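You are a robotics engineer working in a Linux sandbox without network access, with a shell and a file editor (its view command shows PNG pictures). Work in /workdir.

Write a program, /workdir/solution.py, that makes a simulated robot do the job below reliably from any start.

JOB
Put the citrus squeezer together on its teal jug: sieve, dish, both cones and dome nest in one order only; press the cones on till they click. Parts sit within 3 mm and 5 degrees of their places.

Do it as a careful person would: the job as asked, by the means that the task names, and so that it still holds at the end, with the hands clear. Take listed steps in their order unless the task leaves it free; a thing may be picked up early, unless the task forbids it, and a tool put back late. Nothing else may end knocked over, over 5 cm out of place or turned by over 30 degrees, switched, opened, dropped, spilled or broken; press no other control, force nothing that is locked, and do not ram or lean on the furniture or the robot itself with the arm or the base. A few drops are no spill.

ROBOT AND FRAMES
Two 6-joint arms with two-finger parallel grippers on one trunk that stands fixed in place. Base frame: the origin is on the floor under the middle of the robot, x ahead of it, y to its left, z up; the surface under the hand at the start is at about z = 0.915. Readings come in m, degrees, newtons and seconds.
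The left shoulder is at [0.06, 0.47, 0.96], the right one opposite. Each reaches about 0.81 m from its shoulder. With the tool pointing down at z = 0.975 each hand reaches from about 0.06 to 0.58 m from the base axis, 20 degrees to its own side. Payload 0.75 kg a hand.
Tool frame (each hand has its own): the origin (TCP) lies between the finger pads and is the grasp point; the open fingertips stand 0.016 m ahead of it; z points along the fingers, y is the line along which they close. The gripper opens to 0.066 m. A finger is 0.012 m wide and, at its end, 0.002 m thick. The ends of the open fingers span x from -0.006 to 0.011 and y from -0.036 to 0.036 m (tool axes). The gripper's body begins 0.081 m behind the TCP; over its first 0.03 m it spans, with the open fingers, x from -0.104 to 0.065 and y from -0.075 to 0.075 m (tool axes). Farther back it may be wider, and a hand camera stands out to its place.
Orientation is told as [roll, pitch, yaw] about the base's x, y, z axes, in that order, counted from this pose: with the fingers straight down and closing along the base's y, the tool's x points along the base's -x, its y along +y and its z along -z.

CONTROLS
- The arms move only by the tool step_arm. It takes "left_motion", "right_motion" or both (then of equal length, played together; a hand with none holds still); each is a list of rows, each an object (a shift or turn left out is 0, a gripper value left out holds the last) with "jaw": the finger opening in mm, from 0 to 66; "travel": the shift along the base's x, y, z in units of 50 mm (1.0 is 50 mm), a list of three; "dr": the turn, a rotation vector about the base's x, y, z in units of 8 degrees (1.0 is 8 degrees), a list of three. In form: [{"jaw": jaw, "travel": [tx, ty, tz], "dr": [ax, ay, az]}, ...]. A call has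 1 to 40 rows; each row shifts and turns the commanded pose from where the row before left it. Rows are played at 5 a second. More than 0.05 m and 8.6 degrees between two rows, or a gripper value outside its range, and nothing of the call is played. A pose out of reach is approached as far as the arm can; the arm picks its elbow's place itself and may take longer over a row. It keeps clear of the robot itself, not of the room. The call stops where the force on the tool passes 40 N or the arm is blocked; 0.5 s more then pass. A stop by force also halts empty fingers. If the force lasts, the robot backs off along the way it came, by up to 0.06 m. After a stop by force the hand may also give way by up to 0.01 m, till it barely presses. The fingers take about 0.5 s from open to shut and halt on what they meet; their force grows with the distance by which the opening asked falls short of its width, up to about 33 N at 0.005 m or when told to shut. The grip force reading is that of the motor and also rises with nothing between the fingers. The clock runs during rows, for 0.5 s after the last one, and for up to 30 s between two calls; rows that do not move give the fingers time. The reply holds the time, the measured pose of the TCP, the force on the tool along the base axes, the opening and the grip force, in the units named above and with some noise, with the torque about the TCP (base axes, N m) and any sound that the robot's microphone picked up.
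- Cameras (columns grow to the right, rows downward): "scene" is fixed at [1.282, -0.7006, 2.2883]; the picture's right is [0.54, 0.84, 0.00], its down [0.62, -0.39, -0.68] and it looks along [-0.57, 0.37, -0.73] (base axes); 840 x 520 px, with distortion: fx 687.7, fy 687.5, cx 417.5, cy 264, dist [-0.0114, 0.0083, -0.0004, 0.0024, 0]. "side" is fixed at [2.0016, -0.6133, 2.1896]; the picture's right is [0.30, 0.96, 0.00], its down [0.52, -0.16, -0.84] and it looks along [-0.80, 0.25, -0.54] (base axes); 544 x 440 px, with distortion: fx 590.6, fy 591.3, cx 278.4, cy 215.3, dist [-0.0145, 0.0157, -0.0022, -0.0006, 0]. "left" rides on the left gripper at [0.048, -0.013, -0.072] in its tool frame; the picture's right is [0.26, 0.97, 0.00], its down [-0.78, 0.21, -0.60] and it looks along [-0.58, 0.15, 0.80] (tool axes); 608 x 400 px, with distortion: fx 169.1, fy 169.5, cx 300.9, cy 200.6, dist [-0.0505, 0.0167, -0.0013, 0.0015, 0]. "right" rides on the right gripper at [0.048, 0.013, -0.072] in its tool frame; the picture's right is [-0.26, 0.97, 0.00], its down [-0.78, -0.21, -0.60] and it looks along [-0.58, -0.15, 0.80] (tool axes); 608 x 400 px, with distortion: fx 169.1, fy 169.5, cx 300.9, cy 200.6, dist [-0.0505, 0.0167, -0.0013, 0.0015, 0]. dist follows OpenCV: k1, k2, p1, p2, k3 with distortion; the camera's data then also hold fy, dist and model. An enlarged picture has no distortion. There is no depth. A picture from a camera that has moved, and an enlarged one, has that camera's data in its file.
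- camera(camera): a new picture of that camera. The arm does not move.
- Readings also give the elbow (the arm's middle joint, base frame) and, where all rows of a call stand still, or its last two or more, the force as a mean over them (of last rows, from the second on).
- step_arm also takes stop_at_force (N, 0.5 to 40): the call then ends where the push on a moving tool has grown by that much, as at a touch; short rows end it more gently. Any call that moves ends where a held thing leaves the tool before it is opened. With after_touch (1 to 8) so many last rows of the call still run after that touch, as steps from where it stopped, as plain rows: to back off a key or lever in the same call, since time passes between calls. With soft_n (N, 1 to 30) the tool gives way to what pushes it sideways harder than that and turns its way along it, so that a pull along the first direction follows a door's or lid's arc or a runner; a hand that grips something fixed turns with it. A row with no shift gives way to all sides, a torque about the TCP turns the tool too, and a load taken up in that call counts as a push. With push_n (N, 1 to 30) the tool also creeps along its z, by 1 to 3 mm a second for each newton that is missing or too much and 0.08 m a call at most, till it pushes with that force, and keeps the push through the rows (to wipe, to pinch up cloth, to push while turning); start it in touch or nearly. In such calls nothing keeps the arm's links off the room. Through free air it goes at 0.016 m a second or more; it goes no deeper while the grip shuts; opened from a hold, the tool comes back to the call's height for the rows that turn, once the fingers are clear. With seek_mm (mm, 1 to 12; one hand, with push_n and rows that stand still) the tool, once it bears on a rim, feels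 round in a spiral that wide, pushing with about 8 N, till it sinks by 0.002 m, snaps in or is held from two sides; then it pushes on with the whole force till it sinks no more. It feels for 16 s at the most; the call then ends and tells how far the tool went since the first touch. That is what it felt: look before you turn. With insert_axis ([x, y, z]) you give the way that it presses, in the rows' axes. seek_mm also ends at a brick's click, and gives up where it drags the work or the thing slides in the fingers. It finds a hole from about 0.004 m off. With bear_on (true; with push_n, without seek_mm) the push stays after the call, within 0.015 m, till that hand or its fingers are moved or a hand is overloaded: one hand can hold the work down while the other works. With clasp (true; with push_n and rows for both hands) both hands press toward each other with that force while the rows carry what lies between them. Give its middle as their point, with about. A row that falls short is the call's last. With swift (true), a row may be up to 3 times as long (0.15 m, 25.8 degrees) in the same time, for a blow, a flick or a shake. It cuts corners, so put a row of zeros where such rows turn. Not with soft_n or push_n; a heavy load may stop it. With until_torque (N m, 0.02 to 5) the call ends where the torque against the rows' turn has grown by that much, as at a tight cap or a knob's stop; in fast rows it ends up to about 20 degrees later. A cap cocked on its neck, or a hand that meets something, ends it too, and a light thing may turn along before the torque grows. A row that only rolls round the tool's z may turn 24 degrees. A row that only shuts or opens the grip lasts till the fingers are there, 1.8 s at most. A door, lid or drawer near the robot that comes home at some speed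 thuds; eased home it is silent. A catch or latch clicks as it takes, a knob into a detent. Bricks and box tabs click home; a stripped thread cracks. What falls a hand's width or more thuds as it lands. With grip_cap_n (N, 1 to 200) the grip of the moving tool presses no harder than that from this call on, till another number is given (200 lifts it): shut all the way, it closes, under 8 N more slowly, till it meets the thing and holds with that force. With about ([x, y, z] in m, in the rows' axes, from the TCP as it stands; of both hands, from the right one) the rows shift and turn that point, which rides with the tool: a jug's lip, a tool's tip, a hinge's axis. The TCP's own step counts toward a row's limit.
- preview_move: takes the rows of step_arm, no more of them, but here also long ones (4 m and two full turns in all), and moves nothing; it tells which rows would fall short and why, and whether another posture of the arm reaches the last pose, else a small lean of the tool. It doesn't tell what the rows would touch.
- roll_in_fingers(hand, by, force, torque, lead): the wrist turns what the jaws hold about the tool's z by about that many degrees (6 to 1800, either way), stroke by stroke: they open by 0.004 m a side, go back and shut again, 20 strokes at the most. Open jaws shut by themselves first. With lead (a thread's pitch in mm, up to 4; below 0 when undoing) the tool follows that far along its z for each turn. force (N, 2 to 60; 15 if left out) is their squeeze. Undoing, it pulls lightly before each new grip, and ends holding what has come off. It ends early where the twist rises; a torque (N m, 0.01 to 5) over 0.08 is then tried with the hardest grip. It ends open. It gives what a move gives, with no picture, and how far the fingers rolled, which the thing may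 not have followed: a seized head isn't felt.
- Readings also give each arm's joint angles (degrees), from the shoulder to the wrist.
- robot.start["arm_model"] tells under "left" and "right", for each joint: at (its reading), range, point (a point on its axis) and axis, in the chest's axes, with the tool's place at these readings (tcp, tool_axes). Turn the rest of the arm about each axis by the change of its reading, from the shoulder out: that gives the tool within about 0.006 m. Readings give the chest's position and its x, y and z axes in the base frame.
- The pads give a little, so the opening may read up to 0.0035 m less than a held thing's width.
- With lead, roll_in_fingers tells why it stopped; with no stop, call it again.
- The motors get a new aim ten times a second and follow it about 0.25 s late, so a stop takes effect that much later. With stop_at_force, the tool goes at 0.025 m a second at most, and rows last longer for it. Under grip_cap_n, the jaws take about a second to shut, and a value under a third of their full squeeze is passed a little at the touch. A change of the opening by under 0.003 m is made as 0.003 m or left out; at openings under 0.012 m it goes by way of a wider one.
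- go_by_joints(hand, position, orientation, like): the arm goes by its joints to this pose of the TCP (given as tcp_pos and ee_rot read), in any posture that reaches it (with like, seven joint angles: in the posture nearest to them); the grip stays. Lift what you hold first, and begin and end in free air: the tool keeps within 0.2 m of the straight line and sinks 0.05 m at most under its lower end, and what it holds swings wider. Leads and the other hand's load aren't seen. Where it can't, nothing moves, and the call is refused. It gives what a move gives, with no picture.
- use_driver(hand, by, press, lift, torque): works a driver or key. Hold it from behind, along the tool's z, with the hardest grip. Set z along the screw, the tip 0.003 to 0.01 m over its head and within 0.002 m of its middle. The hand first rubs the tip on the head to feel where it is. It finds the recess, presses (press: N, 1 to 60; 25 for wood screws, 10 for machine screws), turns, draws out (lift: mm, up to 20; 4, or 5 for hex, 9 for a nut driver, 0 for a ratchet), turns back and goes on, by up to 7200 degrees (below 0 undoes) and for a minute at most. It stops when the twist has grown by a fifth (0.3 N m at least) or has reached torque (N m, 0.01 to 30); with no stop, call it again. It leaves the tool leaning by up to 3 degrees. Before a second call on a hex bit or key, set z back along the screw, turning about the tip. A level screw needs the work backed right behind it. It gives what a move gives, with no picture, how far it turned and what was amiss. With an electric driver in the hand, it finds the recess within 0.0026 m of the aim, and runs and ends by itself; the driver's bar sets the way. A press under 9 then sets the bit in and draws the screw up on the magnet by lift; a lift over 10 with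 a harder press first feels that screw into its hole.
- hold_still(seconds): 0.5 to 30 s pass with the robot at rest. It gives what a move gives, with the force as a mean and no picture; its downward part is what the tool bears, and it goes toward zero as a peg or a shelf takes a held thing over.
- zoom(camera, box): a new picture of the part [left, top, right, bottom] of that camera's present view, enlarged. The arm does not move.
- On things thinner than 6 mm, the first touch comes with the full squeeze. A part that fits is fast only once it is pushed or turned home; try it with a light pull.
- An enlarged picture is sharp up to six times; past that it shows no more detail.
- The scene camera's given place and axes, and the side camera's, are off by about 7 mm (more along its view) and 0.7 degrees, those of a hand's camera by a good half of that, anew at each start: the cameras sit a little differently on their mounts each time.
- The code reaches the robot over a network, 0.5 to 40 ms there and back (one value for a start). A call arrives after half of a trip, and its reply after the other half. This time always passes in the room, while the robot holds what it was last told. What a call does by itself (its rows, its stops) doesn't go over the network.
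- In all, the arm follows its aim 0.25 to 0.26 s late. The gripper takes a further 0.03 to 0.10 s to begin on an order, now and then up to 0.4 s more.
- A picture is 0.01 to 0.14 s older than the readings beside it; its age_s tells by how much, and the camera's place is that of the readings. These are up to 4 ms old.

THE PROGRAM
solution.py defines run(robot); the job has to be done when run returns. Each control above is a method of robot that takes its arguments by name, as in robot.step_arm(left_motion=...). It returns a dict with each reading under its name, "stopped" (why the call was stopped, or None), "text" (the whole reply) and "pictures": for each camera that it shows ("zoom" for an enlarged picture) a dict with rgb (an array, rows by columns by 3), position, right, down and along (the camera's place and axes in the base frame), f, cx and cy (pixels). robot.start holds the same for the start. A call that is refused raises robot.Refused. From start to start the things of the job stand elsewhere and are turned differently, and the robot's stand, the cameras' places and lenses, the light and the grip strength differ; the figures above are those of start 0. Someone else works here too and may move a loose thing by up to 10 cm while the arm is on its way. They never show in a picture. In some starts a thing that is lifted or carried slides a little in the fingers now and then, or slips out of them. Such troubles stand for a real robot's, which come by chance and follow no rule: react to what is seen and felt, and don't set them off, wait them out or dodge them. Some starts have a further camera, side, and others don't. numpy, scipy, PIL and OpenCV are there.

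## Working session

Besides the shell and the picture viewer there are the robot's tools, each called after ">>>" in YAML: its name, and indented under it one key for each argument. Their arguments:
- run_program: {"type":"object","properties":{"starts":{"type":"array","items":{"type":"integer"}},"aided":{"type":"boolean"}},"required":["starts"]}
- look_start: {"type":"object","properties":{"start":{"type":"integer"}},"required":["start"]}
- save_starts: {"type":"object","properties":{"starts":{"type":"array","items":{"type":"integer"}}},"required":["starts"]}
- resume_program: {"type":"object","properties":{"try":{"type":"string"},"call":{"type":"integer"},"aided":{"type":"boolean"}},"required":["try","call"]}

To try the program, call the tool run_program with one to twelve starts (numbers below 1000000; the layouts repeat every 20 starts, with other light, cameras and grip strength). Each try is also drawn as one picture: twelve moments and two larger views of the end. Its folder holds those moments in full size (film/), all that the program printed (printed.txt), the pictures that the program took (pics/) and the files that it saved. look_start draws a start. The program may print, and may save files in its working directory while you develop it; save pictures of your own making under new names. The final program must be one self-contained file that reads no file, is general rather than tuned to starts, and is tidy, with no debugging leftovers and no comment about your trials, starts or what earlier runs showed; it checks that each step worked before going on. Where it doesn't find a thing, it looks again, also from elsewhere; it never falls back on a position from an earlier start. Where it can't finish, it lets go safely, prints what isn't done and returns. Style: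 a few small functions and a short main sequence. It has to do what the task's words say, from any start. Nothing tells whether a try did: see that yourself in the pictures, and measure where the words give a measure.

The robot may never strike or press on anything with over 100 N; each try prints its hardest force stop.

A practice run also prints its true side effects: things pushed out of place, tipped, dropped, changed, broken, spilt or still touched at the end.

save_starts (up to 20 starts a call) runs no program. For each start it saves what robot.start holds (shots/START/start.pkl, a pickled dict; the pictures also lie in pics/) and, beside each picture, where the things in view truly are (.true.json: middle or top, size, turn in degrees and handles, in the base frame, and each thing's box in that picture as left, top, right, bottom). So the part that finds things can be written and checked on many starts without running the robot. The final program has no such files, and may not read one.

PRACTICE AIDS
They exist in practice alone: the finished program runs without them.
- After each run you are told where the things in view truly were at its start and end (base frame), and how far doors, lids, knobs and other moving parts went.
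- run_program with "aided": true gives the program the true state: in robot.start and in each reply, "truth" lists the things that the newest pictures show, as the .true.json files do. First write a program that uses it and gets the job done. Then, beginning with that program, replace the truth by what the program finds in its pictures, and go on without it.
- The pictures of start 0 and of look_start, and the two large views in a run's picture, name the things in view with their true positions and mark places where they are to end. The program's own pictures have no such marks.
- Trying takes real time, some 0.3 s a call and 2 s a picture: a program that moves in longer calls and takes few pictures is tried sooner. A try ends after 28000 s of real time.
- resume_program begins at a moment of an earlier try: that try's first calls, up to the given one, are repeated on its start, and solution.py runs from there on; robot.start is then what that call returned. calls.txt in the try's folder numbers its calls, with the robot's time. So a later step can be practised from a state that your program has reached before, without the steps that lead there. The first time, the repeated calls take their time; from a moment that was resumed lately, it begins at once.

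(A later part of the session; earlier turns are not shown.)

>>> run_program:
  starts: [122,113,132,133,134,135,136,137,138,139]
  aided: true

```text
start 122: the program ran to its end; ended at 297 s after 332 calls; force stops 0; side effects: none; picture: runs/038_start122/film.png
truly, at the start (base frame, m): teal squeezer jug middle [0.453, -0.054, 0.938], turned -167.0 degrees; white pulp sieve middle [0.489, -0.246, 0.925], turned -71.0 degrees; orange pip dish middle [0.506, 0.124, 0.929], turned 106.0 degrees; clear dome middle [0.385, -0.193, 0.946], turned 97.0 degrees; green lime cone middle [0.343, -0.09, 0.932], turned 151.0 degrees; yellow lemon cone middle [0.379, 0.111, 0.94], turned -67.0 degrees; lemon middle [0.671, -0.17, 0.98], turned -48.0 degrees; lemon middle [0.678, -0.227, 0.955], turned -73.0 degrees; lemon bowl middle [0.682, -0.226, 0.957], turned -77.0 degrees; lemon middle [0.695, -0.28, 0.978], turned -80.0 degrees
truly, at the end (base frame, m): teal squeezer jug middle [0.453, -0.053, 0.938], turned -167.0 degrees; white pulp sieve middle [0.453, -0.052, 0.964], turned -51.0 degrees; orange pip dish middle [0.453, -0.051, 0.982], turned 104.0 degrees; clear dome middle [0.453, -0.051, 1.013], turned 107.0 degrees; green lime cone middle [0.453, -0.051, 0.991], turned -160.0 degrees; yellow lemon cone middle [0.453, -0.051, 0.999], turned -82.0 degrees; lemon flesh middle [0.633, -0.598, 0.958], slid to 0.0 (shut 0.0, open 0.02); lemon half middle [0.633, -0.598, 0.94], turned -90.0 degrees; measuring cup middle [0.661, 0.528, 0.958], turned 68.0 degrees
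truly, parts that move: lemon flesh slides from 0 (shut) to 20 (open) mm: 0 at the start, 0 to 0 on the way, 0 at the end
#300 slide dome [ 0.7  0.6 -3.8] 2 deg
#302 slide dome [ 0.2  0.2 -3.2] 1 deg

start 113: the program ran to its end; ended at 298 s after 317 calls; force stops 0; side effects: none; picture: runs/038_start113/film.png
truly, at the start (base frame, m): teal squeezer jug middle [0.435, -0.048, 0.938], turned -61.0 degrees; white pulp sieve middle [0.509, -0.184, 0.925], turned -86.0 degrees; orange pip dish middle [0.451, 0.153, 0.929], turned 109.0 degrees; clear dome middle [0.311, 0.097, 0.946], turned -137.0 degrees; green lime cone middle [0.399, -0.195, 0.932], turned 158.0 degrees; yellow lemon cone middle [0.529, 0.049, 0.94], turned 178.0 degrees; juicer reamer middle [0.667, 0.073, 0.978], turned -100.0 degrees; lemon middle [0.671, -0.119, 0.98], turned -48.0 degrees; juicer bowl middle [0.666, 0.073, 0.938], turned -100.0 degrees
truly, at the end (base frame, m): teal squeezer jug middle [0.436, -0.048, 0.938], turned -60.0 degrees; white pulp sieve middle [0.436, -0.049, 0.964], turned -70.0 degrees; orange pip dish middle [0.436, -0.049, 0.982], turned 97.0 degrees; clear dome middle [0.437, -0.049, 1.013], turned -157.0 degrees; green lime cone middle [0.436, -0.049, 0.991], turned 154.0 degrees; yellow lemon cone middle [0.436, -0.049, 0.999], turned 172.0 degrees; lemon flesh middle [0.633, -0.548, 0.958], slid to 0.0 (shut 0.0, open 0.02); lemon half middle [0.633, -0.548, 0.94], turned -90.0 degrees; measuring cup middle [0.661, 0.578, 0.958], turned 68.0 degrees; shot glass middle [0.66, 0.371, 0.953], turned -70.0 degrees; lemon plate middle [0.65, -0.595, 0.925], turned -90.0 degrees
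truly, parts that move: lemon flesh slides from 0 (shut) to 20 (open) mm: 0 at the start, 0 to 0 on the way, 0 at the end

start 132: the program ran to its end; ended at 265 s after 313 calls; force stops 0; side effects: none; picture: runs/038_start132/film.png
truly, at the start (base frame, m): teal squeezer jug middle [0.332, 0.098, 0.938], turned 108.0 degrees; white pulp sieve middle [0.495, -0.152, 0.925], turned 83.0 degrees; orange pip dish middle [0.441, -0.003, 0.929], turned 52.0 degrees; clear dome middle [0.494, 0.211, 0.946], turned -100.0 degrees; green lime cone middle [0.415, -0.148, 0.932], turned -147.0 degrees; yellow lemon cone middle [0.424, 0.313, 0.94], turned 77.0 degrees; lemon middle [0.671, -0.019, 0.98], turned -48.0 degrees; juicer reamer middle [0.667, 0.173, 0.978], turned -100.0 degrees
truly, at the end (base frame, m): teal squeezer jug middle [0.332, 0.098, 0.938], turned 108.0 degrees; white pulp sieve middle [0.332, 0.099, 0.964], turned 105.0 degrees; orange pip dish middle [0.331, 0.099, 0.982], turned 69.0 degrees; clear dome middle [0.33, 0.1, 1.013], turned -120.0 degrees; green lime cone middle [0.331, 0.099, 0.991], turned -122.0 degrees; yellow lemon cone middle [0.331, 0.099, 0.999], turned 45.0 degrees; lemon flesh middle [0.633, -0.448, 0.958], slid to 0.0 (shut 0.0, open 0.02); lemon half middle [0.633, -0.448, 0.94], turned -90.0 degrees; shot glass middle [0.66, 0.471, 0.953], turned -70.0 degrees; lemon plate middle [0.65, -0.495, 0.925], turned -90.0 degrees; shot glass middle [0.665, 0.4, 0.953], turned -70.0 degrees
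truly, parts that move: lemon flesh slides from 0 (shut) to 20 (open) mm: 0 at the start, 0 to 0 on the way, 0 at the end
#293 slide dome [ 0.1 -0.2 -3.6] 0 deg

start 133: the program ran to its end; ended at 299 s after 330 calls; force stops 0; side effects: none; picture: runs/038_start133/film.png
truly, at the start (base frame, m): teal squeezer jug middle [0.435, -0.048, 0.938], turned -61.0 degrees; white pulp sieve middle [0.509, -0.185, 0.925], turned -86.0 degrees; orange pip dish middle [0.451, 0.153, 0.929], turned 109.0 degrees; clear dome middle [0.311, 0.097, 0.946], turned -137.0 degrees; green lime cone middle [0.399, -0.195, 0.932], turned 158.0 degrees; yellow lemon cone middle [0.529, 0.049, 0.94], turned 178.0 degrees; lemon middle [0.671, -0.12, 0.98], turned -48.0 degrees; juicer reamer middle [0.667, 0.073, 0.978], turned -100.0 degrees
truly, at the end (base frame, m): teal squeezer jug middle [0.437, -0.047, 0.938], turned -60.0 degrees; white pulp sieve middle [0.437, -0.048, 0.964], turned -72.0 degrees; orange pip dish middle [0.437, -0.048, 0.982], turned 100.0 degrees; clear dome middle [0.437, -0.048, 1.013], turned -157.0 degrees; green lime cone middle [0.437, -0.048, 0.991], turned 167.0 degrees; yellow lemon cone middle [0.437, -0.048, 0.999], turned 167.0 degrees; lemon flesh middle [0.633, -0.548, 0.958], slid to 0.0 (shut 0.0, open 0.02); lemon half middle [0.633, -0.548, 0.94], turned -90.0 degrees; measuring cup middle [0.661, 0.578, 0.958], turned 68.0 degrees; shot glass middle [0.66, 0.371, 0.953], turned -70.0 degrees; lemon plate middle [0.65, -0.595, 0.925], turned -90.0 degrees
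truly, parts that move: lemon flesh slides from 0 (shut) to 20 (open) mm: 0 at the start, 0 to 0 on the way, 0 at the end
#294 slide dome [ 0.7  0.1 -3.7] 1 deg

start 134: the program ran to its end; ended at 280 s after 306 calls; force stops 0; side effects: none; picture: runs/038_start134/film.png
truly, at the start (base frame, m): teal squeezer jug middle [0.377, 0.247, 0.938], turned 18.0 degrees; white pulp sieve middle [0.473, -0.002, 0.925], turned -133.0 degrees; orange pip dish middle [0.512, 0.256, 0.929], turned -137.0 degrees; clear dome middle [0.338, 0.125, 0.946], turned -138.0 degrees; green lime cone middle [0.386, -0.058, 0.932], turned 176.0 degrees; yellow lemon cone middle [0.396, -0.125, 0.94], turned 164.0 degrees; lemon flesh middle [0.633, -0.448, 0.958], slid to 0.0 (shut 0.0, open 0.02); lemon half middle [0.633, -0.448, 0.94], turned -90.0 degrees; juicer reamer middle [0.667, 0.173, 0.978], turned -100.0 degrees; shot glass middle [0.665, 0.4, 0.953], turned -70.0 degrees; lemon plate middle [0.65, -0.495, 0.925], turned -90.0 degrees; juicer bowl middle [0.666, 0.173, 0.938], turned -100.0 degrees; shot glass middle [0.66, 0.471, 0.953], turned -70.0 degrees
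truly, at the end (base frame, m): teal squeezer jug middle [0.378, 0.247, 0.938], turned 18.0 degrees; white pulp sieve middle [0.378, 0.246, 0.964], turned -116.0 degrees; orange pip dish middle [0.378, 0.246, 0.982], turned -155.0 degrees; clear dome middle [0.378, 0.247, 1.013], turned -136.0 degrees; green lime cone middle [0.378, 0.246, 0.991], turned -159.0 degrees; yellow lemon cone middle [0.378, 0.246, 0.999], turned -169.0 degrees; lemon flesh middle [0.633, -0.448, 0.958], slid to 0.0 (shut 0.0, open 0.02); lemon half middle [0.633, -0.448, 0.94], turned -90.0 degrees; shot glass middle [0.66, 0.471, 0.953], turned -70.0 degrees; shot glass middle [0.665, 0.4, 0.953], turned -70.0 degrees; lemon plate middle [0.65, -0.495, 0.925], turned -90.0 degrees
truly, parts that move: lemon flesh slides from 0 (shut) to 20 (open) mm: 0 at the start, 0 to 0 on the way, 0 at the end
#84 With the dish: lost sight of the dish.

start 135: the program ran to its end; ended at 372 s after 398 calls; force stops 0; side effects: none; picture: runs/038_start135/film.png
truly, at the start (base frame, m): teal squeezer jug middle [0.426, -0.188, 0.938], turned -172.0 degrees; white pulp sieve middle [0.314, -0.171, 0.925], turned 47.0 degrees; orange pip dish middle [0.418, 0.185, 0.929], turned -92.0 degrees; clear dome middle [0.427, 0.004, 0.946], turned 120.0 degrees; green lime cone middle [0.301, 0.176, 0.932], turned 122.0 degrees; yellow lemon cone middle [0.392, 0.311, 0.94], turned 118.0 degrees; juicer reamer middle [0.667, 0.123, 0.978], turned -100.0 degrees; lemon middle [0.671, -0.07, 0.98], turned -48.0 degrees; juicer bowl middle [0.666, 0.123, 0.938], turned -100.0 degrees
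truly, at the end (base frame, m): teal squeezer jug middle [0.429, -0.186, 0.938], turned -172.0 degrees; white pulp sieve middle [0.429, -0.186, 0.964], turned 33.0 degrees; orange pip dish middle [0.43, -0.185, 0.982], turned -104.0 degrees; clear dome middle [0.43, -0.185, 1.013], turned 101.0 degrees; green lime cone middle [0.43, -0.185, 0.991], turned 84.0 degrees; yellow lemon cone middle [0.43, -0.185, 0.999], turned 146.0 degrees; lemon flesh middle [0.633, -0.498, 0.958], slid to 0.0 (shut 0.0, open 0.02); lemon half middle [0.633, -0.498, 0.94], turned -90.0 degrees; shot glass middle [0.66, 0.421, 0.953], turned -70.0 degrees; lemon plate middle [0.65, -0.545, 0.925], turned -90.0 degrees; measuring cup middle [0.661, 0.628, 0.958], turned 68.0 degrees; shot glass middle [0.665, 0.35, 0.953], turned -70.0 degrees
truly, parts that move: lemon flesh slides from 0 (shut) to 20 (open) mm: 0 at the start, 0 to 0 on the way, 0 at the end
#383 slide dome [-0.3 -0.2 -3.3] 0 deg

start 136: the program ran to its end; ended at 307 s after 367 calls; force stops 0; side effects: none; picture: runs/038_start136/film.png
truly, at the start (base frame, m): teal squeezer jug middle [0.486, -0.028, 0.938], turned -178.0 degrees; white pulp sieve middle [0.489, -0.149, 0.925], turned 121.0 degrees; orange pip dish middle [0.407, 0.22, 0.929], turned -81.0 degrees; clear dome middle [0.333, -0.084, 0.946], turned 133.0 degrees; green lime cone middle [0.363, -0.183, 0.932], turned 99.0 degrees; yellow lemon cone middle [0.378, 0.096, 0.94], turned -161.0 degrees; lemon middle [0.671, -0.119, 0.98], turned -48.0 degrees; juicer reamer middle [0.667, 0.073, 0.978], turned -100.0 degrees
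truly, at the end (base frame, m): teal squeezer jug middle [0.485, -0.027, 0.938], turned -175.0 degrees; white pulp sieve middle [0.485, -0.026, 0.964], turned 133.0 degrees; orange pip dish middle [0.484, -0.026, 0.982], turned -93.0 degrees; clear dome middle [0.484, -0.027, 1.013], turned 125.0 degrees; green lime cone middle [0.484, -0.026, 0.991], turned 86.0 degrees; yellow lemon cone middle [0.484, -0.026, 0.999], turned -175.0 degrees; lemon flesh middle [0.633, -0.548, 0.958], slid to 0.0 (shut 0.0, open 0.02); lemon half middle [0.633, -0.548, 0.94], turned -90.0 degrees; measuring cup middle [0.661, 0.578, 0.958], turned 68.0 degrees; shot glass middle [0.66, 0.371, 0.953], turned -70.0 degrees; lemon plate middle [0.65, -0.595, 0.925], turned -90.0 degrees
truly, parts that move: lemon flesh slides from 0 (shut) to 20 (open) mm: 0 at the start, 0 to 0 on the way, 0 at the end
#108 With the dish: lost sight of the dish.

start 137: the program ran to its end; ended at 298 s after 331 calls; force stops 0; side effects: none; picture: runs/038_start137/film.png
truly, at the start (base frame, m): teal squeezer jug middle [0.432, 0.09, 0.938], turned -110.0 degrees; white pulp sieve middle [0.483, -0.077, 0.925], turned -105.0 degrees; orange pip dish middle [0.329, 0.036, 0.929], turned -180.0 degrees; clear dome middle [0.393, -0.268, 0.946], turned 116.0 degrees; green lime cone middle [0.441, -0.153, 0.932], turned -97.0 degrees; yellow lemon cone middle [0.354, 0.218, 0.94], turned -116.0 degrees; lemon middle [0.671, -0.12, 0.98], turned -48.0 degrees; lemon middle [0.678, -0.177, 0.955], turned -73.0 degrees; juicer reamer middle [0.667, 0.073, 0.978], turned -100.0 degrees; lemon bowl middle [0.682, -0.176, 0.957], turned -77.0 degrees; juicer bowl middle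 [0.666, 0.073, 0.938], turned -100.0 degrees
truly, at the end (base frame, m): teal squeezer jug middle [0.434, 0.095, 0.938], turned -111.0 degrees; white pulp sieve middle [0.434, 0.094, 0.964], turned -67.0 degrees; orange pip dish middle [0.433, 0.094, 0.982], turned -172.0 degrees; clear dome middle [0.432, 0.094, 1.013], turned 139.0 degrees; green lime cone middle [0.433, 0.094, 0.991], turned -28.0 degrees; yellow lemon cone middle [0.433, 0.094, 0.999], turned -118.0 degrees; lemon flesh middle [0.633, -0.548, 0.958], slid to 0.0 (shut 0.0, open 0.02); lemon half middle [0.633, -0.548, 0.94], turned -90.0 degrees; measuring cup middle [0.661, 0.578, 0.958], turned 68.0 degrees; shot glass middle [0.66, 0.371, 0.953], turned -70.0 degrees; lemon plate middle [0.65, -0.595, 0.925], turned -90.0 degrees
truly, parts that move: lemon flesh slides from 0 (shut) to 20 (open) mm: 0 at the start, 0 to 0 on the way, 0 at the end
#168 slide lime cone [-1.2 -0.1 -3.1] 0 deg

start 138: the program ran to its end; ended at 306 s after 345 calls; force stops 0; side effects: none; picture: runs/038_start138/film.png
truly, at the start (base frame, m): teal squeezer jug middle [0.43, -0.075, 0.938], turned 79.0 degrees; white pulp sieve middle [0.375, -0.213, 0.925], turned 66.0 degrees; orange pip dish middle [0.471, 0.133, 0.929], turned -75.0 degrees; clear dome middle [0.316, 0.133, 0.946], turned 156.0 degrees; green lime cone middle [0.486, -0.248, 0.932], turned 56.0 degrees; yellow lemon cone middle [0.494, 0.017, 0.94], turned -115.0 degrees; measuring cup middle [0.661, 0.578, 0.958], turned 68.0 degrees; shot glass middle [0.66, 0.371, 0.953], turned -70.0 degrees; shot glass middle [0.665, 0.3, 0.953], turned -70.0 degrees; lemon middle [0.671, -0.12, 0.98], turned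 -48.0 degrees
truly, at the end (base frame, m): teal squeezer jug middle [0.43, -0.075, 0.938], turned 79.0 degrees; white pulp sieve middle [0.431, -0.076, 0.964], turned 73.0 degrees; orange pip dish middle [0.43, -0.076, 0.982], turned -63.0 degrees; clear dome middle [0.43, -0.076, 1.013], turned 136.0 degrees; green lime cone middle [0.43, -0.076, 0.991], turned 77.0 degrees; yellow lemon cone middle [0.43, -0.076, 0.999], turned -107.0 degrees; lemon flesh middle [0.633, -0.548, 0.958], slid to 0.0 (shut 0.0, open 0.02); lemon half middle [0.633, -0.548, 0.94], turned -90.0 degrees; measuring cup middle [0.661, 0.578, 0.958], turned 68.0 degrees; shot glass middle [0.66, 0.371, 0.953], turned -70.0 degrees; lemon plate middle [0.65, -0.595, 0.925], turned -90.0 degrees
truly, parts that move: lemon flesh slides from 0 (shut) to 20 (open) mm: 0 at the start, 0 to 0 on the way, 0 at the end

start 139: the program ran to its end; ended at 306 s after 342 calls; force stops 0; side effects: none; picture: runs/038_start139/film.png
truly, at the start (base frame, m): teal squeezer jug middle [0.409, -0.028, 0.938], turned 122.0 degrees; white pulp sieve middle [0.435, -0.166, 0.925], turned -94.0 degrees; orange pip dish middle [0.51, 0.052, 0.929], turned 86.0 degrees; clear dome middle [0.304, -0.028, 0.946], turned -78.0 degrees; green lime cone middle [0.496, -0.288, 0.932], turned -16.0 degrees; yellow lemon cone middle [0.419, 0.14, 0.94], turned 71.0 degrees; lemon middle [0.671, -0.119, 0.98], turned -48.0 degrees; lemon middle [0.678, -0.177, 0.955], turned -73.0 degrees; juicer reamer middle [0.667, 0.073, 0.978], turned -100.0 degrees; lemon middle [0.695, -0.23, 0.978], turned -80.0 degrees; lemon bowl middle [0.682, -0.176, 0.957], turned -77.0 degrees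; juicer bowl middle [0.666, 0.073, 0.938], turned -100.0 degrees
truly, at the end (base frame, m): teal squeezer jug middle [0.409, -0.026, 0.938], turned 120.0 degrees; white pulp sieve middle [0.409, -0.026, 0.964], turned -81.0 degrees; orange pip dish middle [0.409, -0.025, 0.982], turned 75.0 degrees; clear dome middle [0.41, -0.025, 1.013], turned -85.0 degrees; green lime cone middle [0.409, -0.025, 0.991], turned -1.0 degrees; yellow lemon cone middle [0.409, -0.025, 0.999], turned 50.0 degrees; lemon flesh middle [0.633, -0.548, 0.958], slid to 0.0 (shut 0.0, open 0.02); lemon half middle [0.633, -0.548, 0.94], turned -90.0 degrees; measuring cup middle [0.661, 0.578, 0.958], turned 68.0 degrees; shot glass middle [0.66, 0.371, 0.953], turned -70.0 degrees; lemon plate middle [0.65, -0.595, 0.925], turned -90.0 degrees
truly, parts that move: lemon flesh slides from 0 (shut) to 20 (open) mm: 0 at the start, 0 to 0 on the way, 0 at the end
#305 slide dome [-0.2  0.9 -4.7] 1 deg
```

```bash
cd /workdir; ls runs | tail -30; cat dev/build.sh; wc -l dev/src/*.py; cat dev/src/a_head.py dev/src/b_parts.py
```

```text
031_start110
031_start112
031_start119
032_start120
032_start121
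032_start122
032_start123
032_start124
032_start125
032_start126
032_start127
032_start128
032_start129
032_start130
032_start131
033_start122
034_start122
035_start122
036_start122
037_start122
038_start113
038_start122
038_start132
038_start133
038_start134
038_start135
038_start136
038_start137
038_start138
038_start139
cd /workdir; if [ "$1" = final ]; then cat dev/src/[a-z]_*.py > solution.py; else cat dev/rec.py dev/src/[a-z]_*.py dev/hook.py > solution.py; fi; python -c "import solution"
   58 dev/src/a_head.py
  144 dev/src/b_parts.py
  152 dev/src/c_vision.py
  182 dev/src/d_arm.py
  169 dev/src/e_hand.py
  303 dev/src/f_job.py
 1008 total
"""Puts the citrus squeezer together on its jug: sieve, dish, lime cone, lemon cone, dome.

Every part is a body of revolution, and its place is found by fitting its outline to a picture.
The arms' readings hold only over short ways, so each grasp and each setting-down is steered
by the camera on the hand that does it. Lengths are in metres and angles in degrees.
"""
from contextlib import suppress
from dataclasses import dataclass, replace
from typing import NamedTuple, Optional

import cv2
import numpy as np
from scipy.ndimage import gaussian_filter1d
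from scipy.spatial.transform import Rotation

TABLE = 0.915
UP = np.array([0.0, 0.0, 1.0])
TOOL_DOWN = np.diag([-1.0, 1.0, -1.0])
TIPS = 0.016          # the fingertips stand this far ahead of the tool point
HAND_LENGTH = 0.2     # wrist to tool point
ARM_LENGTH = 0.606    # shoulder to wrist with the elbow straight
TRAVEL_HEIGHT = TABLE + 0.22
WIDE, NEAR, FINE = 0.005, 0.003, 0.002      # doubt about a place after a long, a short and a very short move


class Trouble(Exception):
    """A step has not worked."""


def length(v):
    return np.linalg.norm(v, axis=-1)


def unit(v):
    return v / np.maximum(length(v), 1e-12)[..., None]


def turn(vector):
    """The matrix of a rotation vector given in radians."""
    return Rotation.from_rotvec(vector).as_matrix()


def turn_between(a, b):
    """The rotation vector, in radians, that takes orientation a to orientation b."""
    return Rotation.from_matrix(b @ a.T).as_rotvec()


def frame(axis):
    """Rows of a right-handed frame whose third row is the axis."""
    first = unit(np.cross([0, 1, 0] if abs(axis[1]) < 0.9 else [1, 0, 0], axis))
    return np.array([first, np.cross(axis, first), axis])


def tool_axes(heading, tilt):
    """The tool pointing down, tilted outward along the heading, with the fingers closing level."""
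    return Rotation.from_euler('yz', [-tilt, heading], degrees=True).as_matrix() @ TOOL_DOWN


class Pose(NamedTuple):
    """The middle of a part's underside, and the direction of its axis."""
    foot: np.ndarray
    axis: np.ndarray = UP

    def at(self, height):
        return self.foot + height * self.axis


class Shape:
    """A body of revolution: its section in mm, and which of the section's corners and sides show as edges."""

    def __init__(self, section, corners, sides, ribbed=False, clear=False):
        self.section, self.corners, self.sides = np.array(section) / 1000, corners, sides
        self.ribbed, self.clear = ribbed, clear
        self.radius, self.height = self.section.max(0)
        self.solid = np.zeros((160, 400), np.uint8)
        cv2.fillPoly(self.solid, [np.int32(np.array(section)[:, ::-1] * 64 + [72, 0])], 1, shift=4)
        self.solid = cv2.erode(self.solid, np.ones((3, 3)))

    def hides(self, pose, points, eye):
        rays = points[:, None] + unit(eye - points)[:, None] * np.arange(0.001, 0.1, 0.001)[:, None] - pose.foot
        height = rays @ pose.axis
        radius = length(rays - height[..., None] * pose.axis)
        rows, columns = (radius * 4000 + 0.5).clip(0, 159).astype(int), (height * 4000 + 5).clip(0, 399).astype(int)
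        return self.solid[rows, columns].any(1)

    def cover(self, pose):
        """A test of which points it hides from an eye."""
        return lambda points, eye: self.hides(pose, points, eye) & (not self.clear)

    def ball(self, pose, margin):
        """Middle and radius of a ball round it."""
        return pose.at(self.height / 2), np.hypot(self.radius, self.height / 3) + margin

    def edges(self, pose, eye):
        """Points on the edges that the eye sees, and at each the direction across the edge."""
        axes = frame(pose.axis)
        local_eye, points, normals = axes @ (eye - pose.foot), [], []
        for radius, height in self.section[self.corners]:
            angle = np.linspace(0, 2 * np.pi, int(24 + radius * 1500), endpoint=False)
            points.append(np.c_[radius * np.cos(angle), radius * np.sin(angle), 0 * angle + height])
            normals.append(np.cross(np.c_[-np.sin(angle), np.cos(angle), 0 * angle], points[-1] - local_eye))
        for side in self.sides:
            low, high = self.section[side:side + 2]
            out, up = unit((high - low)[::-1] * [1, -1])
            count = max(2, int(length(high - low) / 0.0015))
            radius, height = (low + (np.arange(count)[:, None] + 0.5) / count * (high - low)).T
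            cosine = (out * radius + up * (height - local_eye[2])) / (out * length(local_eye[:2]) + 1e-9)
            for sign in (1, -1):
                angle = np.arctan2(local_eye[1], local_eye[0]) + sign * np.arccos(cosine.clip(-1, 1))
                points.append(np.c_[radius * np.cos(angle), radius * np.sin(angle), height][abs(cosine) < 1])
                normals.append(np.c_[out * np.cos(angle), out * np.sin(angle), 0 * angle + up][abs(cosine) < 1])
        points, normals = np.vstack(points) @ axes + pose.foot, np.vstack(normals) @ axes
        seen = ~self.hides(pose, points, eye)
        return points[seen], normals[seen]


class Fingers:
    """The two tapered fingers at some opening, in the tool's frame. Their axis is the line along which they close."""
    radius, height, ribbed = 0.04, 0.0, False
    AXIS = np.array([0.0, 1.0, 0.0])

    def __init__(self, opening):
        self.opening = opening

    def section(self, back):
        """Least and greatest x, and least and greatest distance from the middle, so far behind the tips."""
        half = self.opening / 2
        return -0.002 - 0.375 * back, 0.008 + 0.173 * back, half + 0.105 * back, half + 0.0014 + 0.517 * back

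    def edges(self, pose, eye):
        back = np.linspace(0, 0.025, 26)
        low, high, inner, outer = self.section(back)
        tip = np.c_[np.linspace(low[0], high[0], 14), np.full(14, inner[0]), np.full(14, TIPS)]
        lines = [line * [1, side, 1] @ turn(np.cross(pose.axis, self.AXIS)) + pose.foot for side in (1, -1)
                 for line in (np.c_[high, outer, TIPS - back], np.c_[low, inner, TIPS - back], tip)]
        return np.vstack(lines), np.vstack([np.cross(line[1] - line[0], line - eye) for line in lines])

    def contain(self, points, margin):
        back = TIPS - points[..., 2]
        low, high, inner, outer = self.section(back)
        x, y = points[..., 0], abs(points[..., 1])
        return (back > -margin) & (x > low - margin) & (x < high + margin) & (y > inner) & (y < outer + margin)

    def hull(self):
        """Points on the outside of the fingers, the gripper's body and its camera."""
        back = np.linspace(0, 0.08, 9)
        low, high, _, outer = self.section(back)
        points = [np.c_[x, side * outer.clip(0, 0.075), TIPS - back] for x in (low, high) for side in (1, -1)]
        points += [[x, y, -0.081] for x in np.linspace(-0.104, 0.065, 6) for y in np.linspace(-0.075, 0.075, 6)]
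        points += [[x, y, z] for x, z in ((0.066, -0.058), (0.09, -0.085)) for y in (-0.04, 0, 0.04)]
        return np.vstack(points)


@dataclass(frozen=True)
class Part:
    name: str
    shape: Shape
    hue: Optional[float]        # of the patch by which it is noticed; none for white
    patch: tuple                # radius and height of that patch
    seat: float = 0.0           # height of its foot in the finished squeezer
    entry: float = 0.007        # how far it slides down into or over the part below
    let_go: float = 0.001       # how far above its seat the fingers leave it
    grip_height: float = 0.0    # of the fingertips' lowest corner; low, so that the part can slide and still be held
    grip_width: float = 0.0
    grip_offset: float = 0.0    # from the axis; not zero for a grasp of the wall
    shoulder: float = 0.0       # height at which a cone is gripped to press it home


BOWL = [(0, 0), (30.6, 0), (30.6, 7), (35, 7), (35, 21), (32.2, 21), (32.2, 10), (28.4, 10)]
DISH_FLOOR = BOWL + [(28.4, 4.5), (23, 4.5), (23, 6)]
LIME_SIDE = [(14.8, 0), (14.7, 14), (14.3, 18), (12.9, 22), (11, 26), (7.7, 30), (4.4, 32.5), (0, 34)]
LEMON_SIDE = [(23, 0), (22.5, 20), (22, 25), (20.4, 30), (18, 35), (14.5, 40), (9.7, 45), (0, 50)]
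DISH_PEG = [(4.9, 6), (4.9, 26), (3.5, 28), (0, 28)]
DOME_SIDE = [(30.6, 0), (30.6, 7), (35, 7), (35, 10.2), (32, 10.2), (32, 35), (21.5, 48.4)]
DOME_KNOB = [(8.6, 48.4), (8.6, 61.5), (7.5, 63), (0, 63)]

JUG = Part('jug', Shape([(0, 0), (35, 0), (35, 4.5), (35, 46), (32.2, 46), (32.2, 4), (0, 4)], [1, 2, 3, 4], [2]),
           hue=178, patch=(0.035, 0.035))
SIEVE = Part('sieve', Shape(BOWL + [(28.4, 4), (0, 4)], [1, 3, 4, 5, 6, 7, 8], [1, 3]),
             hue=None, patch=(0.032, 0.019), seat=0.039, grip_height=0.0115, grip_width=0.0028, grip_offset=0.0336)
DISH = Part('dish', Shape(DISH_FLOOR + DISH_PEG, [1, 3, 4, 5, 6, 7, 8, 10, 11, 13], [1, 3, 11]),
            hue=20, patch=(0.035, 0.015), seat=0.053, grip_height=0.009, grip_width=0.0098)
LIME = Part('lime cone', Shape([(0, 0), *LIME_SIDE], [1], range(1, 8), ribbed=True),
            hue=95, patch=(0.015, 0.015), seat=0.059, entry=0.022, let_go=0.0055,
            grip_height=0.0015, grip_width=0.029, shoulder=0.015)
LEMON = Part('lemon cone', Shape([(0, 0), *LEMON_SIDE], [1], range(1, 8), ribbed=True),
             hue=55, patch=(0.023, 0.022), seat=0.059, entry=0.028, let_go=0.01,
             grip_height=0.004, grip_width=0.045, shoulder=0.025)
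DOME = Part('dome', Shape([(0, 0), *DOME_SIDE, *DOME_KNOB], [1, 3, 4, 5, 6, 7, 8, 9], [5, 6, 8], clear=True),
            hue=178, patch=(0.0095, 0.057), seat=0.067, grip_height=0.0494, grip_width=0.0172)
ORDER = (SIEVE, DISH, LIME, LEMON, DOME)


def dish_with(cone):
    """The dish and a cone that has clicked into it, as one part."""
    lift = cone.seat - DISH.seat
    section = DISH_FLOOR + [1000 * (point + [0, lift]) for point in cone.shape.section[1:]]
    return Part('dish', Shape(section, [3, 4, 5, 6, 7, 8], [3]),
                hue=cone.hue, patch=(cone.patch[0], cone.patch[1] + lift), seat=DISH.seat,
                grip_height=lift + 0.7 * cone.shoulder, grip_width=0.96 * cone.grip_width)
```

```bash
cd /workdir; cat dev/src/d_arm.py dev/src/e_hand.py
```

```text
class Linkage:
    """Kinematics of one arm."""
    JOINTS = [0, 1, 3, 4, 5, 6]

    def __init__(self, start, side):
        model, chest = start['arm_model'][side], np.array(start['chest position'])
        self.zero = np.array(model['at'])[self.JOINTS]
        self.points = np.array(model['point'])[self.JOINTS] + chest
        self.axes = unit(np.array(model['axis'], float)[self.JOINTS])
        self.tcp, self.tool = np.array(model['tcp']) + chest, np.array(model['tool_axes']).T

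    def forward(self, angles):
        """Tool point, tool axes and Jacobian."""
        rotation, shift, axes, points = np.eye(3), np.zeros(3), [], []
        for axis, point, step in zip(self.axes, self.points, turn(self.axes * np.radians(angles - self.zero)[:, None])):
            axes.append(rotation @ axis)
            points.append(rotation @ point + shift)
            shift, rotation = shift + rotation @ (point - step @ point), rotation @ step
        tcp = rotation @ self.tcp + shift
        return tcp, rotation @ self.tool, np.c_[np.cross(axes, tcp - points), axes].T

    def inverse(self, tcp, axes, angles):
        for _ in range(12):
            here, turned, jacobian = self.forward(angles)
            error = np.r_[tcp - here, turn_between(turned, axes)]
            if length(error) < 1e-5:
                break
            step = np.linalg.solve(jacobian.T @ jacobian + 1e-5 * np.eye(6), jacobian.T @ error)
            angles = angles + np.degrees(step).clip(-15, 15)
        return angles


class Arm:
    """One arm. Friction holds each joint short of its aim, so the aims are set ahead by that much."""
    PLAY = np.array([0.1, 1.0, 0.3, 0.17, 0.17, 0.17])
    GIVE = np.array([0.25, 0.29, 0.145, 0.3, 0.25, 0.3])        # degrees for each newton-metre

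    def __init__(self, robot, side):
        self.robot, self.side, self.linkage = robot, side, Linkage(robot.start, side)
        self.shoulder = self.linkage.points[1]
        self.lean = np.eye(3)       # from the tool's orientation as read to the true one
        self.clicked = False
        self.read(robot.start)
        self.aim = self.angles
        self.way = np.zeros(6)      # the way in which each joint was last driven

    def read(self, reply):
        self.width, self.force = reply[self.side + '_gripper_width'], np.array(reply[self.side + '_contact_force'])
        self.clicked |= 'heard: ' in reply['text'] and 'snap' in reply['text']
        self.tcp = np.array(reply[self.side + '_tcp_pos'])
        self.read_axes = Rotation.from_euler('xyz', reply[self.side + '_ee_rot'], degrees=True).as_matrix() @ TOOL_DOWN
        angles = np.array(reply[self.side + '_joint angles'])[Linkage.JOINTS]
        self.angles = self.linkage.inverse(self.tcp, self.read_axes, angles)

    @property
    def axes(self):
        return self.lean @ self.read_axes

    def play_rows(self, rows):
        reply = self.robot.step_arm(**{self.side + '_motion': rows})
        self.read(reply)
        if reply['stopped']:
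            self.aim, self.way = self.angles, np.zeros(6)
            raise Trouble(reply['stopped'])

    def grip(self, opening):
        self.play_rows([{'jaw': 1000 * opening}, {}])

    def rows_for(self, change, way):
        """The rows that turn the joints by the change and leave each of them driven the given way."""
        start, before, _ = self.linkage.forward(self.aim)
        self.aim, self.way = self.aim + change + (way - self.way) * self.PLAY, way
        end, after, _ = self.linkage.forward(self.aim)
        travel, spin = (end - start) / 0.05, np.degrees(turn_between(before, after)) / 8
        count = int(max(length(travel), length(spin)) * 1.02) + 1
        return count * [{'travel': list(travel / count), 'dr': list(spin / count)}]

    def move(self, tcp, axes, stride=0.02):
        """Goes in a straight line to within a few millimetres of a pose."""
        shift, spin = tcp - self.tcp, turn_between(self.axes, axes)
        count = int(max(length(shift) / stride, np.degrees(length(spin)) / 4)) + 1
        angles, rows = self.angles, []
        for share in np.linspace(0, 1, count + 1)[1:]:
            goal = self.linkage.inverse(self.tcp + share * shift, self.lean.T @ turn(share * spin) @ self.axes, angles)
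            change, angles = goal - angles, goal
            rows += self.rows_for(change, np.sign(change) * (abs(change) > 0.15 * self.PLAY / count))
        for first in range(0, len(rows), 40):
            self.play_rows(rows[first:first + 40])

    def nudge(self, shift):
        """Shifts the tool point by a few millimetres, without the sticky shoulder unless the wrist is straight."""
        jacobian, change = self.linkage.forward(self.angles)[2][:3], np.zeros(6)
        joints = [0, 2, 4] if abs(self.angles[4]) > 12 else [0, 1, 2]
        change[joints] = np.linalg.solve(jacobian[:, joints], shift)
        way = np.sign(change) * (abs(change) * length(jacobian.T) > 0.0003)
        self.play_rows(self.rows_for(0.85 * np.degrees(change) * abs(way), way))

    def settle(self, tcp, axes, tolerance):
        """Goes to a pose and corrects until the readings agree with it."""
        for _ in range(8):
            miss = tcp - self.tcp
            if length(miss) > 0.007 or np.degrees(length(turn_between(self.axes, axes))) > 2:
                self.move(tcp, axes)
            else:
                self.nudge(miss)
            if length((tcp - self.tcp) * [1, 1, 0.6]) < tolerance:
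                break

    def ease(self, aim, way):
        """Takes the push off by going back to an earlier aim."""
        self.play_rows(self.rows_for(aim - self.aim - (way - self.way) * self.PLAY, way) + [{}])

    def lower(self, goal):
        """Goes down in short steps to the goal, or until something is in the way."""
        trail = []
        while self.tcp[2] > goal[2] + 0.0007:
            trail.append((self.tcp[2], self.aim, self.way))
            self.nudge(np.r_[(goal - self.tcp)[:2], max(goal[2] - self.tcp[2], -0.0025)])
            height, aim, way = trail[-4:][0]
            if self.force[2] > 20 or len(trail) >= 4 and height - self.tcp[2] < 0.001:
                return self.ease(aim, way)

    def press(self):
        """Pushes straight down, harder and harder, until a click is heard or the push is as hard as is safe.

        It ends still bearing lightly, so as not to lift what has clicked together.
        """
        give = -self.GIVE * self.linkage.forward(self.angles)[2][2]
        way = np.sign(give) * (abs(give) > 0.01)
        lightly = self.aim + (way - self.way) * self.PLAY
        for _ in range(12):
            if self.clicked or length(self.force) > 34:
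                break
            self.play_rows(self.rows_for(2.5 * give, way) + [{}])
        self.ease(lightly, way)

    def bearing(self, point):
        """Heading and level distance from the shoulder."""
        x, y = point[0] - self.shoulder[0], point[1] - self.shoulder[1]
        return np.degrees(np.arctan2(y, x)), np.hypot(x, y)

    def reaches(self, tcp, axes):
        return length(tcp - HAND_LENGTH * axes[:, 2] - self.shoulder) < 0.957 * ARM_LENGTH

    def wrist_bend(self, tcp, axes):
        """By how much the tool would point more steeply down than the forearm."""
        wrist = tcp - HAND_LENGTH * axes[:, 2] - self.shoulder
        forearm = np.arcsin(unit(wrist)[2]) - np.arccos(min(length(wrist) / ARM_LENGTH, 1))
        return np.degrees(forearm - np.arcsin(axes[2, 2].clip(-1, 1)))

    def within_reach(self, tcp, axes):
        """The orientation, tilted outward as far as it takes to reach the point."""
        outward = unit(np.cross(tcp - self.shoulder, UP))
        for _ in range(60):
            if self.reaches(tcp, axes):
                break
            axes = turn(np.radians(1) * outward) @ axes
        return axes

    def rise(self, height=TRAVEL_HEIGHT):
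        top = np.r_[self.tcp[:2], height]
        if self.tcp[2] < height - 0.015:
            self.move(top, self.within_reach(top, self.axes))

    def look_at(self, spot, aside=0.0, height=TRAVEL_HEIGHT):
        """Goes, at that height, to where the camera sees the spot past the fingers and so far to one side."""
        for tilt in range(15, 65, 3):
            axes = tool_axes(self.bearing(spot)[0], tilt)
            tcp = spot - axes @ [0.025, aside, 0]
            tcp += axes[:, 2] * (height - tcp[2]) / axes[2, 2]
            if self.reaches(tcp, axes):
                break
        self.rise(height)
        self.settle(tcp, axes, 0.015)

    def park(self):
        home = np.array([0.3, self.shoulder[1], TRAVEL_HEIGHT + 0.02])
        if length(self.tcp - home) > 0.05:
            self.rise()
            self.settle(home, tool_axes(0, 0), 0.03)


def grasp_point(part, pose, axes, side):
    """Where the tool point is when it holds the part in that pose; side chooses the wall."""
    wall = side * part.grip_offset * np.cross(pose.axis, np.cross(axes[:, 1], pose.axis))
    corner = 0.005 * abs(axes[2, 0])
    return pose.at(part.grip_height) + wall + corner * UP + axes @ [-0.003, 0, -TIPS]


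def on_table(foot):
    return foot[2] < TABLE + 0.025


def opening(part):
    return part.grip_width + (0.02 if part.grip_width < 0.02 else 0.014)


def camera_axes(picture):
    return np.array([picture['right'], picture['down'], picture['along']])


class Hand(Arm):
    """An arm with its camera, and the part that it holds."""

    def __init__(self, robot, side):
        super().__init__(robot, side)
        self.lens = robot.start['pictures'][side]
        self.lens_axes = camera_axes(self.lens) @ self.axes
        self.lens_place = (self.lens['position'] - self.tcp) @ self.axes
        self.lens_shift, self.lens_turn, self.calibrated = np.zeros(3), np.eye(3), False
        self.holds, self.pose_in_hand = None, None

    @property
    def held(self):
        return Pose(self.tcp + self.axes @ self.pose_in_hand.foot, self.axes @ self.pose_in_hand.axis)

    @held.setter
    def held(self, pose):
        self.pose_in_hand = Pose((pose.foot - self.tcp) @ self.axes, pose.axis @ self.axes)

    def play_rows(self, rows):
        super().play_rows(rows)
        if self.holds and not self.has_grip():
            raise Trouble(f'the {self.holds.name} is not in the fingers')

    def view(self, *balls):
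        """A picture that takes in the given balls (middle, radius), or else all that the camera sees."""
        size = np.array(self.lens['rgb'].shape[1::-1])
        low, extent = np.zeros(2), size
        if balls:
            across = self.lens_axes[:2] @ self.axes.T
            points = np.vstack([middle + radius * sign * across for middle, radius in balls for sign in (1, -1)])
            local = ((points - self.tcp) @ self.axes - self.lens_place + self.lens_shift) @ self.lens_axes.T
            pixels = local[:, :2] / np.maximum(local[:, 2:], 0.01) * self.lens['f'] + [self.lens['cx'], self.lens['cy']]
            pixels = pixels.clip(0, size)
            extent = size * max(*(np.ptp(pixels, axis=0) / size), 1 / 5)
            low = ((pixels.min(0) + pixels.max(0) - extent) / 2).clip(0, size - extent)
        picture = self.robot.zoom(camera=self.side, box=[int(v) for v in (*low, *(low + extent))])['pictures']['zoom']
        eye, to_base = (picture['position'] - self.tcp) @ self.read_axes - self.lens_shift, self.lens_turn @ self.axes.T
        return View(picture, self.tcp + eye @ to_base, camera_axes(picture) @ self.read_axes @ to_base)

    def calibrate(self):
        """Finds from the open fingers where the camera truly sits on the hand."""
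        if self.calibrated:
            return
        view = self.view((self.tcp, 0.05))
        view.eye, view.axes = (view.eye - self.tcp) @ self.axes, view.axes @ self.axes
        pose, match = fit(view, Fingers(self.width), Pose(np.zeros(3), Fingers.AXIS), 0.005, 0.006, 0.8)
        if match > 0.55:
            self.lens_shift, self.lens_turn, self.calibrated = pose.foot, turn(np.cross(Fingers.AXIS, pose.axis)), True

    def fingers_hide(self, points, eye):
        distances = np.minimum(np.arange(0.04, 0.12, 0.001), length(points - eye)[:, None])
        rays = eye + unit(points - eye)[:, None] * distances[..., None]
        return Fingers(self.width).contain((rays - self.tcp) @ self.axes, 0.0008).any(1)

    def level_by(self, part, pose):
        """Corrects the tool's orientation by a part that stands upright, and gives that part's corrected pose."""
        if part.shape.ribbed:
            return Pose(pose.foot)
        correction = turn(np.cross(pose.axis, UP))
        self.lean = correction @ self.lean
        return Pose(self.tcp + correction @ (pose.foot - self.tcp))

    def recognise(self, part, foot, upright):
        """The part's pose, if a closer look shows it standing about there, upright or else a little askew."""
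        view = self.view(part.shape.ball(Pose(foot), 0.026))
        pose, match = fit(view, part.shape, Pose(foot), 0.005, 0.015, 1.5 if part.shape.ribbed else 4)
        leaning = pose.axis[2] < np.cos(np.radians(12 if upright else 22))
        if match > 0.5 and abs(pose.foot[2] - foot[2]) < 0.035 and not leaning:
            return self.level_by(part, pose) if upright else pose
        return None

    def close_on(self, part, pose, axes, side):
        """Goes down to the part in stages, looking at each, and takes hold of it."""
        above, upright = part.shape.height - part.grip_height, on_table(pose.foot)
        stages = (above + 0.025, 0.05, WIDE), (above + 0.02, 0.01, NEAR), (above + 0.006, 0, FINE), (0.005, 0, FINE)
        self.grip(opening(part))
        for height, back, doubt in stages:
            tcp = grasp_point(part, pose, axes, side) + height * UP - back * axes[:, 2]
            self.settle(tcp, self.within_reach(tcp, axes), doubt / 2)
            view = self.view(part.shape.ball(pose, 6 * doubt))
            pose, match = seek(view, part.shape, pose, doubt, 1 if part.shape.ribbed else 2, [self.fingers_hide])
            if match < 0.35:
                raise Trouble(f'lost sight of the {part.name}')
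            if upright:
                pose = self.level_by(part, pose)
        self.settle(grasp_point(part, pose, axes, side), self.axes, 0.0008)
        self.grip(0)
        self.holds, self.held = part, pose
        self.pose_in_hand.foot[1] -= self.pose_in_hand.at(part.grip_height)[1] + side * part.grip_offset

    def has_grip(self):
        return self.holds and 0.4 * self.holds.grip_width < self.width < self.holds.grip_width + 0.003

    def check_hold(self, view=None, covers=()):
        """Sees how the held part sits in the fingers now."""
        part = self.holds
        view, covers = view or self.view(part.shape.ball(self.held, 0.014)), [self.fingers_hide, *covers]
        still = fit(view, part.shape, self.held, 0.001, 0.001, 1.5, covers, part.grip_height)
        slid = fit(view, part.shape, self.held, 0.002, 0.005, 8, covers, part.grip_height)
        pose, match = likelier(still, slid)
        if match < 0.2 or self.width < part.grip_width - 0.004:
            raise Trouble(f'the {part.name} has slipped too far')
        self.held = pose

    def grasp(self):
        """The tilt of the tool at which the held part is upright, and which of its walls is held."""
        foot, axis = self.pose_in_hand
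        return np.degrees(np.arctan2(-axis[0], -axis[2])), -1 if foot[1] > 0.01 else 1

    def hold_at(self, foot, axes, tolerance):
        """Brings the held part's foot to that place, as nearly upright as the arm can hold it there."""
        axes = turn(np.cross(axes @ self.pose_in_hand.axis, UP)) @ axes
        axes = self.within_reach(foot - axes @ self.pose_in_hand.foot, axes)
        self.settle(foot - axes @ self.pose_in_hand.foot, axes, tolerance)

    def stand_down(self, height):
        """Lowers the held part until it stands on what is below it, at about that height, and lets it go."""
        part, margin = self.holds, 0.02
        try:
            self.check_hold()
        except Trouble:
            margin += part.shape.height
        with suppress(Trouble):
            if self.held.foot[2] > height + margin:
                self.hold_at(np.r_[self.held.foot[:2], height + margin], self.axes, 0.003)
            self.lower(self.tcp - (self.held.foot[2] - height + 0.025) * UP)
        self.let_go(part)

    def let_go(self, part):
        """Opens the fingers and lifts them off the part."""
        self.holds = None
        self.grip(opening(part) - 0.006)
        top = self.tcp + (part.shape.height - part.grip_height + 0.02) * UP
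        self.move(top, self.within_reach(top, self.axes))

    def press_home(self, cone, seat):
        """Lets the cone drop onto its seat, grips it where it tapers, and presses until it clicks."""
        self.holds = None
        for shoulder in (cone.shoulder, cone.shoulder + 0.005):
            if not self.clicked:
                self.grip(cone.grip_width + 0.008)
                tcp = grasp_point(replace(cone, grip_height=shoulder), Pose(seat), self.axes, 1)
                self.settle(tcp, self.axes, 0.001)
                self.grip(0)
                self.press()
        if not self.clicked:
            raise Trouble(f'the {cone.name} did not click')
```

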